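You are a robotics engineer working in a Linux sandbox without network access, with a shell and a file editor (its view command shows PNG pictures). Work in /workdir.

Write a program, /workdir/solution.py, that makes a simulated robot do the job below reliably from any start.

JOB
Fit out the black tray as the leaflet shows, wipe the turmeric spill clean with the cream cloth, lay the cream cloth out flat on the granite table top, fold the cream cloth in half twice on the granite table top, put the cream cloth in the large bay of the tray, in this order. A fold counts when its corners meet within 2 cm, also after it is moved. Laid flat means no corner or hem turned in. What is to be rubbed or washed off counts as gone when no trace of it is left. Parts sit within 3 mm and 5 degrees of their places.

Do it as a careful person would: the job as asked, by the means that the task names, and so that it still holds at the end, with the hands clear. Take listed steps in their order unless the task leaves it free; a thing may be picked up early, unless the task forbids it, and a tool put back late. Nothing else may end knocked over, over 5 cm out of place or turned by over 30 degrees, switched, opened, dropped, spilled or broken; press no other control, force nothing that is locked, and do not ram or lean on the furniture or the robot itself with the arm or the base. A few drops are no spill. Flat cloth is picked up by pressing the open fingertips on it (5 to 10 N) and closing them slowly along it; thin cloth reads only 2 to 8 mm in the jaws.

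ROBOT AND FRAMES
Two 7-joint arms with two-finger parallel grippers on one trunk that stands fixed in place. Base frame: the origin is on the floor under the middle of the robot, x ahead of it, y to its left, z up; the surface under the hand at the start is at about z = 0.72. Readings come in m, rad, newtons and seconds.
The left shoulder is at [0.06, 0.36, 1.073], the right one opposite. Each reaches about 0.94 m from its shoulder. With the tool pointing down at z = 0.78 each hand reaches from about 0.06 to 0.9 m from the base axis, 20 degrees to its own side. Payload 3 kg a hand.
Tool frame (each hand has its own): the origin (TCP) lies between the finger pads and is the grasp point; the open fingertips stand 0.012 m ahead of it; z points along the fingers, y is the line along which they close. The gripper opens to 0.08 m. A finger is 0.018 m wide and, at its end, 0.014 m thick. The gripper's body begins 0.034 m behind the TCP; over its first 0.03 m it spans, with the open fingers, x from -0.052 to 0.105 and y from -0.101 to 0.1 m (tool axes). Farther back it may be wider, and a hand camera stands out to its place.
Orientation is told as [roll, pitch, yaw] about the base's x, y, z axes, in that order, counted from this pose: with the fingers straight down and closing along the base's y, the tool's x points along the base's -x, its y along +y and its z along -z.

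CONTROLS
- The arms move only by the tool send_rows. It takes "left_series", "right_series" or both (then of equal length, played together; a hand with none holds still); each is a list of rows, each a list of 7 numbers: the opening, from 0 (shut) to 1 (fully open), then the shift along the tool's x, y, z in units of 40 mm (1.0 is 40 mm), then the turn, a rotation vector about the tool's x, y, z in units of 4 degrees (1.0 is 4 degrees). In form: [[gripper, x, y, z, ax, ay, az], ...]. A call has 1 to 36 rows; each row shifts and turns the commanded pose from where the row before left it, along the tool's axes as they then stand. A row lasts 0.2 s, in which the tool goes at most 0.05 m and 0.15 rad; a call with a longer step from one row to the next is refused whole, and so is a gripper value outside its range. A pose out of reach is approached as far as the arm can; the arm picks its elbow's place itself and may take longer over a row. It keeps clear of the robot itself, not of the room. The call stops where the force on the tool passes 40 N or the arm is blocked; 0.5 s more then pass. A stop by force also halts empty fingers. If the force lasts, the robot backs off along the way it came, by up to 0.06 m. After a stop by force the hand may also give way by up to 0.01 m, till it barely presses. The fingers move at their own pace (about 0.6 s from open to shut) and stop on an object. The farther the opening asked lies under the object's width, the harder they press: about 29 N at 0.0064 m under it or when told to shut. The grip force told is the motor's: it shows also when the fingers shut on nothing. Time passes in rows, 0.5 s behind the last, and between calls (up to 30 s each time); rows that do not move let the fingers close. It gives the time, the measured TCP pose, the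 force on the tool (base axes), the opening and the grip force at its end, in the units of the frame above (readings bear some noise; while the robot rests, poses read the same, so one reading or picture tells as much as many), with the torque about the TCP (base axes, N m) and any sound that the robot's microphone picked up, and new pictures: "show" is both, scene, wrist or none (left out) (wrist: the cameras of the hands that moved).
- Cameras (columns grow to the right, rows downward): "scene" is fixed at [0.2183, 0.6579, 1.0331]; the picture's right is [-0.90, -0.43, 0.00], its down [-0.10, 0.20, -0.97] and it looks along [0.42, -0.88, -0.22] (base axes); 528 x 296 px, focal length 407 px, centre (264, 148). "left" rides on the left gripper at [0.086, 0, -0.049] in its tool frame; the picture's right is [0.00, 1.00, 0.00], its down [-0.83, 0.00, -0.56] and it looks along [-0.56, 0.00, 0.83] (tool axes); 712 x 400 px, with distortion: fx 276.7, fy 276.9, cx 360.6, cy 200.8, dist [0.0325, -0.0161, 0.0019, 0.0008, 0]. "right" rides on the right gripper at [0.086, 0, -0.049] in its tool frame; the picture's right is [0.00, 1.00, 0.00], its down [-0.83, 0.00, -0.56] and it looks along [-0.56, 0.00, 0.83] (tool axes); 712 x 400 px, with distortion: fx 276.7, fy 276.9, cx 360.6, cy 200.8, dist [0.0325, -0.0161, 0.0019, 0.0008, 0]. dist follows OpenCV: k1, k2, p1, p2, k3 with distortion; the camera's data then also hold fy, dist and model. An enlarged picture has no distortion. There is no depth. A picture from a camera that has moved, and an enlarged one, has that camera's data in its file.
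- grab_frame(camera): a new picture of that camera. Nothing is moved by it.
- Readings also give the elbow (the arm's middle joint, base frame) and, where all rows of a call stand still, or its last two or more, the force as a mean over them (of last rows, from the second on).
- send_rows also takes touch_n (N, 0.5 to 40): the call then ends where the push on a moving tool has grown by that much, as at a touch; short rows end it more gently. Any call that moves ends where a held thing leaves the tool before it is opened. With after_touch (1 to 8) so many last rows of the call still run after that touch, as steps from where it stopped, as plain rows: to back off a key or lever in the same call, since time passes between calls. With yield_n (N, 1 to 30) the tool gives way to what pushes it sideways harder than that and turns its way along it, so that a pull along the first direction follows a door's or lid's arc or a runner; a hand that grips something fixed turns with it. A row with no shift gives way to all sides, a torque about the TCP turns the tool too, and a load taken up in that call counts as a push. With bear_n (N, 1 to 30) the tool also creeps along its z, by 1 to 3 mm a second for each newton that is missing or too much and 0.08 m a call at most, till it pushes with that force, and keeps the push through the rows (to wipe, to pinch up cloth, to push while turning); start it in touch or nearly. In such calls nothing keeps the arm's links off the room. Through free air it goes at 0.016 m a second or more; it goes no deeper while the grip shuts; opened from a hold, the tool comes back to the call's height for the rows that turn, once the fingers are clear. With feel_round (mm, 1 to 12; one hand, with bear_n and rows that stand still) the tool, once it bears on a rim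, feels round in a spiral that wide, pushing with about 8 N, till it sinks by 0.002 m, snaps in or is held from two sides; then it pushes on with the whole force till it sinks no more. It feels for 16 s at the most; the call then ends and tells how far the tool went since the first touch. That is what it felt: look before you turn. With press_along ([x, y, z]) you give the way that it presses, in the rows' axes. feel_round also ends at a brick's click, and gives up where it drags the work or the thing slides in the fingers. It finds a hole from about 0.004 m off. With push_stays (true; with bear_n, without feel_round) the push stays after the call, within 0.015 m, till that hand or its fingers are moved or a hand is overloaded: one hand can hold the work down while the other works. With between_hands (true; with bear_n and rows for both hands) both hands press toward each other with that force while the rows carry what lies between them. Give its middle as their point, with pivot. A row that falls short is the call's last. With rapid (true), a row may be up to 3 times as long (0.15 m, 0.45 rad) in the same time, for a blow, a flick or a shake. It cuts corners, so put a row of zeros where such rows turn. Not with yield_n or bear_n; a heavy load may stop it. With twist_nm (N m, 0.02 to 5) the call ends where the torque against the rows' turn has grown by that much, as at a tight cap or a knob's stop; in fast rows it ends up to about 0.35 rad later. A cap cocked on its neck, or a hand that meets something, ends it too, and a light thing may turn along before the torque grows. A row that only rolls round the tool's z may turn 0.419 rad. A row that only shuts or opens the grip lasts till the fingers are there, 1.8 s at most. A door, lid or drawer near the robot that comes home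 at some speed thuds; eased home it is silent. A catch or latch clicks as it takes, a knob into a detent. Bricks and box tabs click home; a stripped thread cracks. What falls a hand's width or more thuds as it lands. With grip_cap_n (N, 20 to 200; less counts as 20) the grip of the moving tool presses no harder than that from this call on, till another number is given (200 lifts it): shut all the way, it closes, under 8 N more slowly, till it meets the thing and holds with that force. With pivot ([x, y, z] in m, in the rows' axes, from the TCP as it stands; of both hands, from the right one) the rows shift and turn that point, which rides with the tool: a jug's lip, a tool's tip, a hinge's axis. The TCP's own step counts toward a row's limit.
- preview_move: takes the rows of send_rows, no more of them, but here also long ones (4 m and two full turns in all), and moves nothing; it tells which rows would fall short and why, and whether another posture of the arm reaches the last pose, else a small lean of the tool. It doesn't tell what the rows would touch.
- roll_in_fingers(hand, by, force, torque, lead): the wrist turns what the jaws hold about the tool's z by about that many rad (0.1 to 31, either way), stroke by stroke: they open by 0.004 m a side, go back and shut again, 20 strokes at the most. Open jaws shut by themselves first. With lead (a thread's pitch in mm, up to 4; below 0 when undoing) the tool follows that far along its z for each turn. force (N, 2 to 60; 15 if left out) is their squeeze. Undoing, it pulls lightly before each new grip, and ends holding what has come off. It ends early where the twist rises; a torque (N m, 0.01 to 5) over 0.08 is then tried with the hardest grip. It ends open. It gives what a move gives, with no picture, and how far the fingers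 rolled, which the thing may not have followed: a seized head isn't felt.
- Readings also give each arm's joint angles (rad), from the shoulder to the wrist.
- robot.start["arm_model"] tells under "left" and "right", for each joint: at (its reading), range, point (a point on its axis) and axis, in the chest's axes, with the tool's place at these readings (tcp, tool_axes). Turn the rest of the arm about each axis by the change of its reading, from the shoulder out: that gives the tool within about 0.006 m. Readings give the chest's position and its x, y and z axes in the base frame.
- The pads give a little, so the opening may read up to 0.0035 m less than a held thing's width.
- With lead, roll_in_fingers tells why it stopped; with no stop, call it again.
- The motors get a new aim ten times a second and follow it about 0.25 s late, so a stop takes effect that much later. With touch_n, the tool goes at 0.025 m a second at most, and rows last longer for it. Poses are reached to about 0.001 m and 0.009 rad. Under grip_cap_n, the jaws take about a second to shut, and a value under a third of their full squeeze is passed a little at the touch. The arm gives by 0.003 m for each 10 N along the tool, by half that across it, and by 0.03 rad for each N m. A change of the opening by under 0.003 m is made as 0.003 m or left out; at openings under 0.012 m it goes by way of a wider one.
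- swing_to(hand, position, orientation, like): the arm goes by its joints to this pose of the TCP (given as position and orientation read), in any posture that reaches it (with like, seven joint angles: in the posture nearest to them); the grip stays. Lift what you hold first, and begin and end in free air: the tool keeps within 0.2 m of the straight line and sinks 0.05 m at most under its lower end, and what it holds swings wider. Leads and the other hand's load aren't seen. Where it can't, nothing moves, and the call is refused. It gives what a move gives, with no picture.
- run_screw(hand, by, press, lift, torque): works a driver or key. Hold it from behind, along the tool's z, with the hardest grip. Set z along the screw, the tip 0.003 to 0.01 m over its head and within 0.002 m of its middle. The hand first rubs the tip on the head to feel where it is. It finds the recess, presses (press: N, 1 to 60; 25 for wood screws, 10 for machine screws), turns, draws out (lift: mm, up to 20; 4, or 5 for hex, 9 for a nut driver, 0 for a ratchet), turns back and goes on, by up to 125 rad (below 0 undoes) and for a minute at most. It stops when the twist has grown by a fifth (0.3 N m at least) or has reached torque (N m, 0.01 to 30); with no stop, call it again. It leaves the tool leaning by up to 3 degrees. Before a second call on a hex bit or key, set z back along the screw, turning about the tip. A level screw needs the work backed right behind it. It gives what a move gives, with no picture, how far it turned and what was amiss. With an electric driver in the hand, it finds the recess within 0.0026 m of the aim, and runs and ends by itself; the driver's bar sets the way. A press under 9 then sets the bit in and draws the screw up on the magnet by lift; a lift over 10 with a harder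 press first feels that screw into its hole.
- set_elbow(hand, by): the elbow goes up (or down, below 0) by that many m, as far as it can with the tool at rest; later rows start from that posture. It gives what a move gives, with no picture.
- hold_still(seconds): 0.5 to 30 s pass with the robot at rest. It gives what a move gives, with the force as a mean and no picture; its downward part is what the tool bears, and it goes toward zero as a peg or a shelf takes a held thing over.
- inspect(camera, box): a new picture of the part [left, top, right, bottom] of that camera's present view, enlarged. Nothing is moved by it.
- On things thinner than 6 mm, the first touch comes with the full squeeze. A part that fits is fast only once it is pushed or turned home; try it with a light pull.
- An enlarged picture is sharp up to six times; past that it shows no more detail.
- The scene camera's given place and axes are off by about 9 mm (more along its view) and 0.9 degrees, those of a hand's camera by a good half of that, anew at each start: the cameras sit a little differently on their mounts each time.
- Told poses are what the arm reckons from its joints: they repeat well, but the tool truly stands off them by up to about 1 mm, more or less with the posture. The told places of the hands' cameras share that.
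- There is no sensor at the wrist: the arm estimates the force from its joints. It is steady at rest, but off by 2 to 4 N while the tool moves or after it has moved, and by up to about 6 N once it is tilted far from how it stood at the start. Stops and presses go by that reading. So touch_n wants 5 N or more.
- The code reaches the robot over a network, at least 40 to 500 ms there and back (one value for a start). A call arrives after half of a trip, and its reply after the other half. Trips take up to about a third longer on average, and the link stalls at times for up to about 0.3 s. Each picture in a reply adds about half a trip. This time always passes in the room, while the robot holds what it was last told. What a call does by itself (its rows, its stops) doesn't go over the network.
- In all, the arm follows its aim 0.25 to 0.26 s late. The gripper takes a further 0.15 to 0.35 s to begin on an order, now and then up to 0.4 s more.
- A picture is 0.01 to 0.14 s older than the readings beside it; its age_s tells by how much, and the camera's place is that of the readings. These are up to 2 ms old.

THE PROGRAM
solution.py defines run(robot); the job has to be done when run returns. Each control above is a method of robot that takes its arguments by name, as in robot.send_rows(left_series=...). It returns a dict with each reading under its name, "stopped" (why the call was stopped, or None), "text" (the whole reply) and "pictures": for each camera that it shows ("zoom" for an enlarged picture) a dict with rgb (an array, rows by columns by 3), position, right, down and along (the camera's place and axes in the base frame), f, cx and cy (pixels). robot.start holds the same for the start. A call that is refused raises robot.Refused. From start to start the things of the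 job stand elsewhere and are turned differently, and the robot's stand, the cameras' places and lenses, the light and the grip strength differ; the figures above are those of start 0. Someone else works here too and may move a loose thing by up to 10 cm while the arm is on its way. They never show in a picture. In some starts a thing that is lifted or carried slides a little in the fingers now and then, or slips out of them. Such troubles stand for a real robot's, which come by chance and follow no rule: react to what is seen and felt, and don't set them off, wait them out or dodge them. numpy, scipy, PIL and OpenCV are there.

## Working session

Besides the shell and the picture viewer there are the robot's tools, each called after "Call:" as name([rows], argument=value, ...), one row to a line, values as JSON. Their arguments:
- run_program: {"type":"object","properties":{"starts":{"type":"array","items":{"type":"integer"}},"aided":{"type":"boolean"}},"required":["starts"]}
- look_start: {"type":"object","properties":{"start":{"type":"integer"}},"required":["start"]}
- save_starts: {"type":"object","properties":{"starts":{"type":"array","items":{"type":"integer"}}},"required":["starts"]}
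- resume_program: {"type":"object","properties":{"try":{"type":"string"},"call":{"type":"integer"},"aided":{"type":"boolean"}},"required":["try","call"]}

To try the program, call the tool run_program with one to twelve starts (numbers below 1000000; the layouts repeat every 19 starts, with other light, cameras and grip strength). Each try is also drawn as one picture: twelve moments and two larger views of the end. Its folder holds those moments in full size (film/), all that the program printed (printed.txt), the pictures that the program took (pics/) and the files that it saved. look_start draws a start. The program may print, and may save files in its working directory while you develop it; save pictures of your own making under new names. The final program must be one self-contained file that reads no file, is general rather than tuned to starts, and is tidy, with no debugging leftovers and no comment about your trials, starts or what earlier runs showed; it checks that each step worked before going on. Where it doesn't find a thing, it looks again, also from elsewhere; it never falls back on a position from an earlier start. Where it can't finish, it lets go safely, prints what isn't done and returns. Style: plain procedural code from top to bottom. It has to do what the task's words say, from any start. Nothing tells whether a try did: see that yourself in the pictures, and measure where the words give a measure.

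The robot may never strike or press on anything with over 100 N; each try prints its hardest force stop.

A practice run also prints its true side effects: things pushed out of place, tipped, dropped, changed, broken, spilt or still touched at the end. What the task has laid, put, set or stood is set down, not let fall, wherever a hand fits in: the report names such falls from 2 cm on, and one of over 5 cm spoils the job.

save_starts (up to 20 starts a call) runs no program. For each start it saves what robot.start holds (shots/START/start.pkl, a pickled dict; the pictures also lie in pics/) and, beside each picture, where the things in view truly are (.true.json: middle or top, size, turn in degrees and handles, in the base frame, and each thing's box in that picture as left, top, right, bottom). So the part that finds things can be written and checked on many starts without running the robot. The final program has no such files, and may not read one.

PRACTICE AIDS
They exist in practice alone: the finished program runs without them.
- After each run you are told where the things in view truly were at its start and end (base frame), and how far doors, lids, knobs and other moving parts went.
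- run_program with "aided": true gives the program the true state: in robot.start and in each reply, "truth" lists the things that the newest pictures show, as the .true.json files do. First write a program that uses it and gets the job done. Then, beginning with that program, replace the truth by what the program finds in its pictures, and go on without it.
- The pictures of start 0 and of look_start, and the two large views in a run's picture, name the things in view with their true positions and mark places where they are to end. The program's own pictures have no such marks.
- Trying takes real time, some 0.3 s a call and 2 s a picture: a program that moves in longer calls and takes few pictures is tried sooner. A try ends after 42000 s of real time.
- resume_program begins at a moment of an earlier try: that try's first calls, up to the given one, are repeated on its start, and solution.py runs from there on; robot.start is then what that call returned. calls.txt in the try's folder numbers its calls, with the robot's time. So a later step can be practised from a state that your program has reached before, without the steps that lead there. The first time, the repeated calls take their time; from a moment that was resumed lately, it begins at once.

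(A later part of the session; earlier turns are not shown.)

View /workdir/view/a.png

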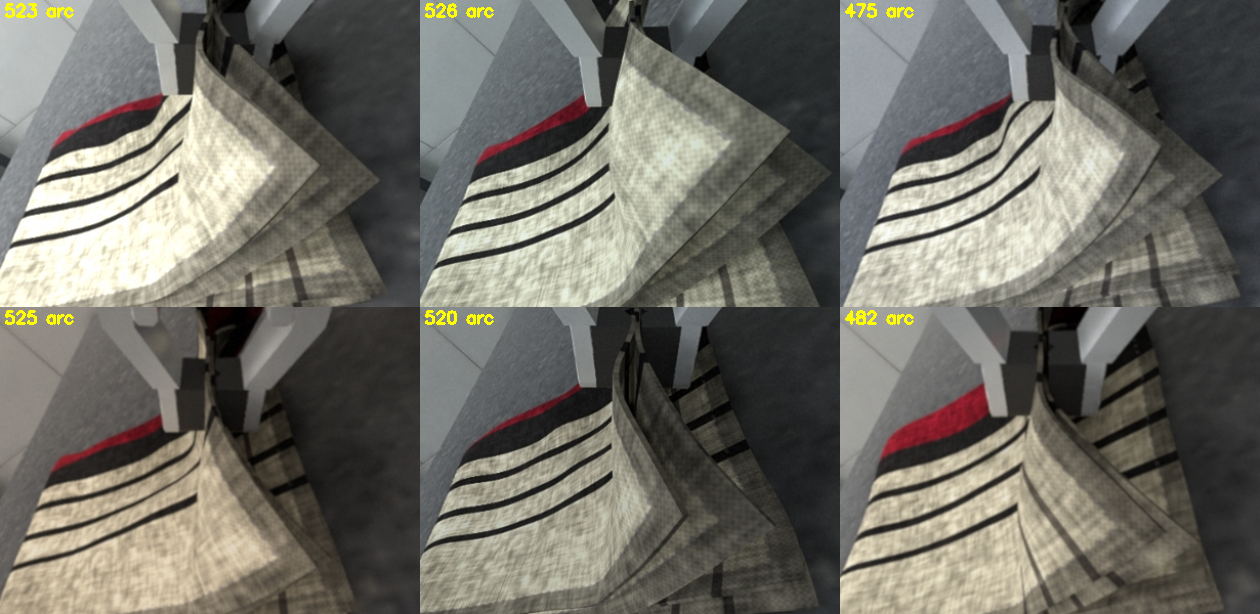

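```bash
cd /workdir; wc -l src/*.py; cat src/60_fold.py
```

```text
  376 src/10_base.py
  366 src/20_find.py
  463 src/30_parts.py
  257 src/40_see.py
  327 src/50_cloth.py
  299 src/60_fold.py
   23 src/90_run.py
 2111 total


# ---------------------------------------------------------------- folding

CLAMP_ROLL = 1.1
STRIP = np.array([0.138, 0.36])         # the cloth folded once, across and along the red band
STACK = np.array([0.141, 0.18])         # and folded twice
STACK_HOLD = -0.022                     # it is held this far from its middle, toward its corners


def is_folded(cloth, size, slack, open_corners, spread):
    """Whether a folded cloth's sides are as long as they should be, and its corners meet."""
    corners = corners_of(cloth, folded_yaw(cloth))
    sides = np.linalg.norm(corners - np.roll(corners, -1, axis=0), axis=1)
    log("size", np.round(1000 * (sides - np.tile(size, 2))))
    return ((abs(sides - np.tile(size, 2)) < np.tile(slack, 2)).all()
            and all(corner_spread(corners, index) < spread for index in open_corners))


def fold_once(cloth):
    """Carry the far corners over onto the near ones and stroke them down."""
    far_left, left, right, far_right = corners_of(cloth, 0)
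    spots = corner_spots(far_left, far_right, 0.02, (-0.016, -0.016), 0.042)
    ahead = left_of(unit(far_right - far_left))
    if not come_down(cloth, spots, HOVER):
        return False
    # The outer fingers come down just off the hem, so that none of it sticks out of the pleats.
    for hand, (xy, axes, width) in spots.items():
        spots[hand] = xy + spot_hem(hand, xy + 0.016 * ahead, ahead) * ahead, axes, width
        log("hem", hand, spots[hand][0] - xy)
    if not pinch_up(cloth, spots):
        return False
    span = SHEET[0] - 0.044
    rising = ((0.1, 0.053, 0), (0.3, 0.09, -0.05), (0.62, 0.097, -0.12))
    falling = ((0.52, 0.071, -0.24), (1, 0.032, -0.3))
    for arc in (rising, falling):
        if arc is falling:
            left, right = spot_corner("left", left, (-1, 1)), spot_corner("right", right, (-1, -1))
            log("near", left, right)
        start, start_way, _ = bar_now()
        hem, way = (left + right) / 2, heading(left - right) - np.pi / 2
        # The left corner springs farther out of the jaws than the right one.
        end, end_way = hem + spin(way)[:2, :2] @ (0.036, -0.002), way - 0.013
        if not bar([(start + share * (end - start), TABLE + height,
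                     start_way + share * (end_way - start_way), span, lean)
                    for share, height, lean in arc], speed=0.12, settle=1):
            lay_down()
            return False
    set_jaws(HANDS, JAW, rows=1)
    bar([(end - 0.01 * direction(way), HOVER, way, span, -0.15)], speed=0.1)
    peek("rel1")
    state["cloth"] = hem + STRIP[0] / 2 * direction(way)
    for hand, corner in zip(HANDS, (left, right)):
        beyond = (corner - spot_corner(hand, corner, (-1, SIDE[hand]))) @ direction(way)
        log("beyond", hand, round(1000 * beyond))
        if beyond > 0.018:              # later the upper layer would hide that
            return False
    state["grip"].update(left=0.0, right=0.0)
    stroke = ([(0.08, HOVER)] + [(0.08, STROKE)] * 3
              + [(-0.012, STROKE), (-0.02, STROKE + 0.01), (-0.02, HOVER)])
    bar([(hem + inside * direction(way), z, way, SHEET[0] - 0.03, 0) for inside, z in stroke], speed=0.08)
    peek("s"); dump_state("fold1")
    return True


def edge_pose(xy, height, roll):
    """The left hand with its fingertips over a point and its wrist tipped to the left."""
    return tips_at(at(xy, TABLE + height), tipped(tool(), OUTWARD, roll))


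def clamp_pose(spot, width):
    """The left hand at the table's edge; as its jaws shut, the lower finger rises beside the edge."""
    position, axes = edge_pose(spot, 0.003, CLAMP_ROLL)
    sunk = np.sin(CLAMP_ROLL) - 0.34
    return position - width * (axes[:, 1] / 2 + sunk * UP), axes, width


def clamp_spot():
    """Where along the table's edge the left hand can come in from outside."""
    y = find_table_edge() + 0.005
    for x in np.arange(0.52, 0.39, -0.01):
        if reachable("left", *clamp_pose((x, y + 0.075), JAW)[:2]):
            break
    return np.array([x, y])


def reach_edge(cloth, spot, width, **other_hand):
    """Bring the open jaws round the cloth where it sticks out over the table's edge."""
    position, axes, state["grip"]["left"] = clamp_pose(spot, width)
    outside = position + at(0.055 * OUTWARD, 0)
    return (travel({"left": (at(outside, TABLE + 0.1), axes), **other_hand})
            and cloth_in_place(cloth, "left") and move("left", outside, axes)
            and move("left", position, axes, speed=0.08, settle=1))


def clamp(spot, width):
    """Shut the jaws flat on all layers of the cloth."""
    play({"left": [clamp_pose(spot, width * max(0, 1 - row / 7)) for row in range(1, 11)]})
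    log("WIDTH", opening("left"))
    return holds_cloth("left")


def leave_edge(spot, width):
    """Take the empty hand back out from under the cloth and up."""
    if pose("left")[0][2] < HOVER:
        position, axes, state["grip"]["left"] = clamp_pose(spot + 0.055 * OUTWARD, width)
        follow({"left": [(position, axes), (at(position, TABLE + 0.1), axes)]}, speed=0.08)


def withdraw(width):
    """Open the jaws a little and draw them off the cloth backward."""
    set_jaws(["left"], width, rows=2)
    position, axes = pose("left")
    move("left", position - 0.04 * axes[:, 2], speed=0.08)


def fold_again(spread):
    """Slide one end of the strip over the table's edge, take it there and lay it on the other."""
    spot, inset, length = state["spot"], 0.063, None
    for _ in range(8):
        cloth = scan_cloth()
        if length is None and not is_folded(cloth, STRIP, (0.012, 0.017), (1, 2), spread):
            return False
        outer_crease, outer, inner, inner_crease = corners_of(cloth, folded_yaw(cloth))
        length = length or (np.linalg.norm(outer - inner) + SHEET[0]) / 2
        goal = spot + (-inset, 0.017 - length)
        turn = wrap(np.pi / 2 - heading(outer - inner))
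        log("strip", inner - goal, turn, length)
        if np.abs(inner - goal).max() > 0.005 or abs(turn) > 0.035:
            shift_cloth(cloth, inner, goal, turn)
            continue
        start = np.array([outer[0] + inset, spot[1]])
        lookout = at(inner + (0.02, -0.15), TABLE + 0.2), tool(0, 0.4)
        if reach_edge(cloth, start, 0.06, right=lookout):
            # The right camera watches how far the closing jaws draw the strip in.
            drawn = spot_hem("right", inner + (0.025, 0), -OUTWARD)
            if clamp(start, 0.06):
                drawn -= spot_hem("right", inner + (0.025, 0), -OUTWARD)
                break
        leave_edge(start, 0.06)
    else:
        return False
    log("drawn", drawn)
    park("right")
    # With the ends of the first crease on each other, the two pairs of corners share their middle.
    # The upper half is laid a little beyond that, as it slips back when the stack is turned over.
    end = np.array([start[0] + inner_crease[0] - outer_crease[0] + 0.003, inner[1] + 0.024 + 2 * drawn])
    arc = [edge_pose(start + share * (end - start), height, roll)
           for share, height, roll in ((0.01, 0.022, 0.9), (0.06, 0.045, 0.5), (0.16, 0.062, 0),
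                                       (0.32, 0.07, -0.45), (0.55, 0.07, -0.7), (0.85, 0.055, -0.7),
                                       (1, 0.031, -0.6))]
    follow({"left": arc}, speed=0.1)
    peek("arc")
    withdraw(0.025)
    state["cloth"] = inner + STACK / 2
    cloth = scan_cloth(); peek("fold2")
    return is_folded(cloth, STACK, (0.02, 0.02), (2,), 0.021)


def fold_cloth():
    """Lay the cloth out flat and fold it twice; a fold that went askew is shaken out again."""
    if "spot" not in state:
        state["spot"] = clamp_spot()
    dump_state("edge")
    for spread in (0.02, 0.02, 0.02, 0.021, 0.021, 0.021):
        cloth = lay_flat()
        dump_state("flat")
        if fold_once(cloth) and fold_again(spread):
            return
    raise RuntimeError("the corners of the folded cloth would not meet")


# ---------------------------------------------------------------- stowing

def slide_tray(goal):
    """Take the tray by its left rim and slide it past the leaflet to a frame; gives a view of it."""
    handle, corners = np.array([0.0, 0.103, 0.024]), standing_box(TRAY_SIZE)
    for _ in range(4):
        unwind()
        tray = state["tray"]
        lane = min(tray[0][0], goal[0][0])
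        frames = [tray, *[(at((lane, end[0][1]), TABLE), end[1]) for end in (tray, goal)], goal]
        route = [(placed(frame, handle), frame[1] @ tool()) for frame in frames]
        view = look_from("right", placed(tray, (-0.07, 0.07, 0.11)), tray[1] @ tool(0, 0.4))
        if tray_in_place(view):
            state["grip"]["right"] = 0.02
            move("right", route[0][0] + 0.025 * UP, route[0][1], speed=0.12, settle=1)
            if move("right", route[0][0], speed=0.03, touch_n=10):
                set_jaws(["right"], 0.0, rows=2, grip_cap_n=25)
            log("WIDTH", opening("right"))
            if 0.001 < opening("right") < 0.008:
                follow({"right": route[1:]}, speed=0.09, settle=1)
                position, yaw = pose("right")[0], tool_yaw(pose("right")[1])
                state["tray"] = frame_on_table(position - spin(yaw) @ handle, yaw)
            let_go("right", 0.02)
        state["grip"]["right"] = JAW
        view = locate_tray(close=False)
        log("tray off", placed(state["tray"], PINS[0]) - placed(goal, PINS[0]))
        if abs(placed(state["tray"], corners) - placed(goal, corners)).max() < 0.02:
            return view
    raise RuntimeError("the tray could not be slid to its place")


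def take_stack():
    """Slide the folded cloth till its open side sticks out over the table's edge; take it there."""
    spot, width = state["spot"], None
    for _ in range(10):
        cloth = scan_cloth()
        centre, turn = cloth["centre"], wrap(-np.pi / 2 - folded_yaw(cloth))
        x, y = ((cloth["outline"] - centre) @ spin(-turn)[:2, :2]).T
        sides = y[abs(x - STACK_HOLD) < 0.012]
        width = width or np.ptp(sides)
        goal = spot + (-STACK_HOLD, 0.024 - width - sides.min())
        log("stack", centre - goal, turn, width)
        if abs(turn) > 0.3:
            clear = np.minimum(centre, spot - (0, 0.15))
            slide_cloth(cloth, [(centre, 0), (clear, turn / 2), (spot - (0, 0.13), turn)])
        elif np.abs((centre - goal) * (0.3, 1)).max() > 0.004 or abs(turn) > 0.08:
            slide_cloth(cloth, [(centre, 0), (goal, turn)])
        else:
            start = np.array([centre[0] + STACK_HOLD, spot[1]])
            dump_state("overhang")
            if reach_edge(cloth, start, JAW) and clamp(start, JAW):
                return start
            leave_edge(start, JAW)
    raise RuntimeError("the folded cloth could not be taken up")


def lay_in_bay(start):
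    """Turn the held cloth over toward the tray, draw it in over the rim and set it down."""
    tray, lane = state["tray"], LARGE_BAY[0] + STACK_HOLD + 0.006
    rising = ((0.003, 0.025, 0.9), (0.017, 0.05, 0.5), (0.045, 0.075, 0), (0.09, 0.1, -0.3))
    falling = ((0.17, 0.1, -0.5), (0.09, 0.085, -0.7), (0.01, 0.058, -0.7), (-0.031, 0.035, -0.6))
    path = ([edge_pose(start - (0, y), height, roll) for y, height, roll in rising]
            + [edge_pose(placed(tray, (lane, y, 0)), height, roll) for y, height, roll in falling])
    peek("held")
    follow({"left": path}, speed=0.1)
    log("WIDTH", opening("left")); peek("in")
    state["cloth"] = pose("left")[0][:2] + 0.04 * OUTWARD
    withdraw(0.028)


def bay_gap(points):
    """How far points on the table lie outside the large bay."""
    points = within(state["tray"], np.insert(points, 2, TABLE, axis=1)) - LARGE_BAY
    return (abs(points[:, :2]) - BAY_SIZE / 2).max(1)


def is_stowed(cloth):
    log("bay", bay_gap(cloth["outline"]).max())
    return (bay_gap(cloth["outline"]).max() < 0.008
            and is_folded(cloth, STACK, (0.024, 0.034), (1,), 0.021))


def draw_off_tray():
    """Pinch up a cloth that came to lie badly, and draw it to the left till it is off the tray."""
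    for _ in range(5):
        cloth = scan_cloth()
        if bay_gap(cloth["outline"]).min() > 0.04:
            return
        points = to_world(MAP, np.argwhere(cloth["depth"] > 0.4 * cloth["depth"].max()))
        spot = points[np.argmax(20 * np.minimum(abs(bay_gap(points)), 0.042) - points[:, 1])]
        if pinch_up(cloth, {"left": (spot, tool(), 0.04)}, TABLE + TIP + 0.016):
            end = np.array([0.52, min(spot[1] + 0.42, state["spot"][1] - 0.12)])
            way = [at(spot, TABLE + 0.13), at(end - (0, 0.1), TABLE + 0.13), at(end, STROKE + 0.01)]
            follow({"left": [(position, tool()) for position in way]}, speed=0.12)
            state["cloth"] = pose("left")[0][:2] - 0.06 * OUTWARD
            set_jaws(["left"], 0.05, rows=1)


def stow():
    """Only the left hand can take the folded cloth, and it does not reach the tray: so the tray
    is drawn near for that and then put back."""
    for last in (False, False, True):
        state["grip"]["right"] = JAW
        locate_tray(close=False)
        home = state["tray"]
        near = min(0.6, room()[0] - 0.19), min(0.0, state["cloth"][1] - 0.27)
        slide_tray(frame_on_table(near, 0.0))
        try:
            lay_in_bay(take_stack())
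            stays = last or is_stowed(scan_cloth())
            if not stays:
                draw_off_tray()
        finally:
            locate_tray(close=False)
            view = slide_tray(home)
        if stays:
            break
        fold_cloth()
    state["parts"] = {name: seat_of(name) for name in PARTS}
    close = look_at_seat("scourer", heading(seat_of("scourer")[1][:, 0]))
    for name, picture, slack in (("tub", view, 0.006), ("scourer", close, 0.0004)):
        if not part_is_seated(name, picture, slack):
            state["seated"].remove(name)
            fit_part(name)
    state["cloth"] = placed(state["tray"], LARGE_BAY)[:2]
    if not is_stowed(scan_cloth()):
        raise RuntimeError("the cloth did not come to lie folded in the bay")
```

```bash
cd /workdir; cat src/90_run.py; cat dev/build.sh; cat dev/sm.py; cat dev/res2.py
```

```text
# ---------------------------------------------------------------- the job

def run(robot):
    state.clear()
    state.update(robot=robot, reading=robot.start, grip={hand: JAW for hand in HANDS},
                 mount={}, grey={}, tray=None, parts={}, seated=set(), fallen={})
    to_do = {"look round": calibrate, "fit out the tray": fit_out_tray, "wipe the spill": wipe_spill,
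             "lay out and fold the cloth": fold_cloth, "put the cloth in the bay": stow}
    try:
        for name, step in list(to_do.items()):
            step()
            del to_do[name]
            dump_state(dict(fit_out_tray="fitted", wipe_spill="wiped", fold_cloth="fold2", stow="stowed").get(step.__name__, "begun"))
        print("The job is done.")
    except (RuntimeError, ValueError, robot.Refused) as trouble:
        log(_tb.format_exc())
        print(f"Stopped, because {trouble}. Not done: {'; '.join(to_do)}.")
        for hand in HANDS:
            if state["grip"][hand] == 0 and opening(hand) > 0.001:
                set_down(hand)
    park(*HANDS)
#!/bin/bash
# build.sh [extra files]: development build
cd /workdir; cat src/*.py "$@" dev/wrap.py > solution.py; python3 -m py_compile solution.py; date
# sm.py RUN : one line per try
import sys,re,glob,itertools,numpy as np
sys.path.insert(0,'dev')
from load import *
def cs(l): return np.array(eval(l[l.index('[['):l.index(']]')+2]))*1000
def gap(c): return round(max(np.linalg.norm(a-b) for a,b in itertools.combinations(c,2)))
for d in sorted(glob.glob('runs/'+sys.argv[1]+'*')):
    L=list(open(d+'/log.txt')); o=[d.split('start')[1]]; n=0; q=None; f2=False
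    cnt=lambda s:sum(l.startswith(s) for l in L)
    o.append('grasp%d st%d%s wipe%d'%(cnt('grasp'),cnt('standing'),' DRAW' if cnt('draw clear') else '',cnt('wipe plan')))
    for l in L:
        if l.startswith('sheet'): n+=1
        if l.startswith('TRUTH flat'):
            F=cs(l); m=F.mean(0); q=[int(np.argmax((F[:,:2]-m[:2])@w)) for w in ((1,1),(-1,1),(-1,-1),(1,-1))]; o.append('flat(%d) q%d %s'%(n,q[0],l.split()[-2])); n=0; f2=False
        if l.startswith('TRUTH fold1'):
            a=cs(l)[q]; o.append('L%d,%d R%d,%d =%d'%(*(a[0]-a[1])[:2].round(),*(a[3]-a[2])[:2].round(),max(gap(a[:2]),gap(a[2:]))))
        if l.startswith('TRUTH fold2') and not f2: o.append('f2=%d'%gap(cs(l))); f2=True
        if l.startswith('TRUTH stowed'): o.append('END=%d'%gap(cs(l)))
        if l.startswith(('Runtime','System','Value','Key','Type','Index','Name')): o.append(l.strip()[:60])
    T=truths(load(d,rgb=False))
    o.append('scr %d,%d'%tuple(np.round(1000*(np.array(T['green scourer']['centre'][:2])-T['yellow rack']['centre'][:2]))))
    sl=sum('held thing left' in l for l in L); fs=sum('passed its limit' in l for l in L)
    if sl: o.append('slip%d'%sl)
    if fs: o.append('force%d'%fs)
    print(' | '.join(o))
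# res2.py 'RUN:tag RUN:tag ...' CODEFILE : development build that starts from whichever dumped state matches the time
import sys,pickle,base64,subprocess,re
T={}
for item in sys.argv[1].split():
    r,tag=item.split(':'); d='runs/'+r.replace('_','_start')
    l=[x for x in open(d+'/log.txt') if x.startswith('STAGE '+tag+' ')][0].split()
    S=pickle.load(open(d+'/state_%s.pkl'%tag,'rb'))
    t=[x for x in open(d+'/log.txt') if x.startswith('TRUTH '+tag+' ')]
    if t:
        import numpy as np
        S['cloth']=np.array(eval(t[0][t[0].index('[['):t[0].index(']]')+2])).mean(0)[:2]
    T[float(l[3])]=(r,base64.b64encode(pickle.dumps(S)).decode()); print(d[5:],'call',l[2],'t',l[3])
open('/tmp/res.py','w').write('''

def run(robot):
    import base64,pickle
    begin(robot); state['reading']=robot.hold_still(seconds=0.5)
    T=%r
    k=min(T,key=lambda t:abs(state['reading']['time']-1.0-t)); log('FROM',T[k][0],k,state['reading']['time']); NAME=T[k][0]
    state.update(pickle.loads(base64.b64decode(T[k][1])))
    for h in HANDS: state['grip'][h]=0.0 if state['reading'][h+'_finger_force']>5 else opening(h)
'''%T+''.join('    '+l for l in open(sys.argv[2])))
subprocess.run(['dev/build.sh','dev/cv.py','/tmp/res.py'])
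```

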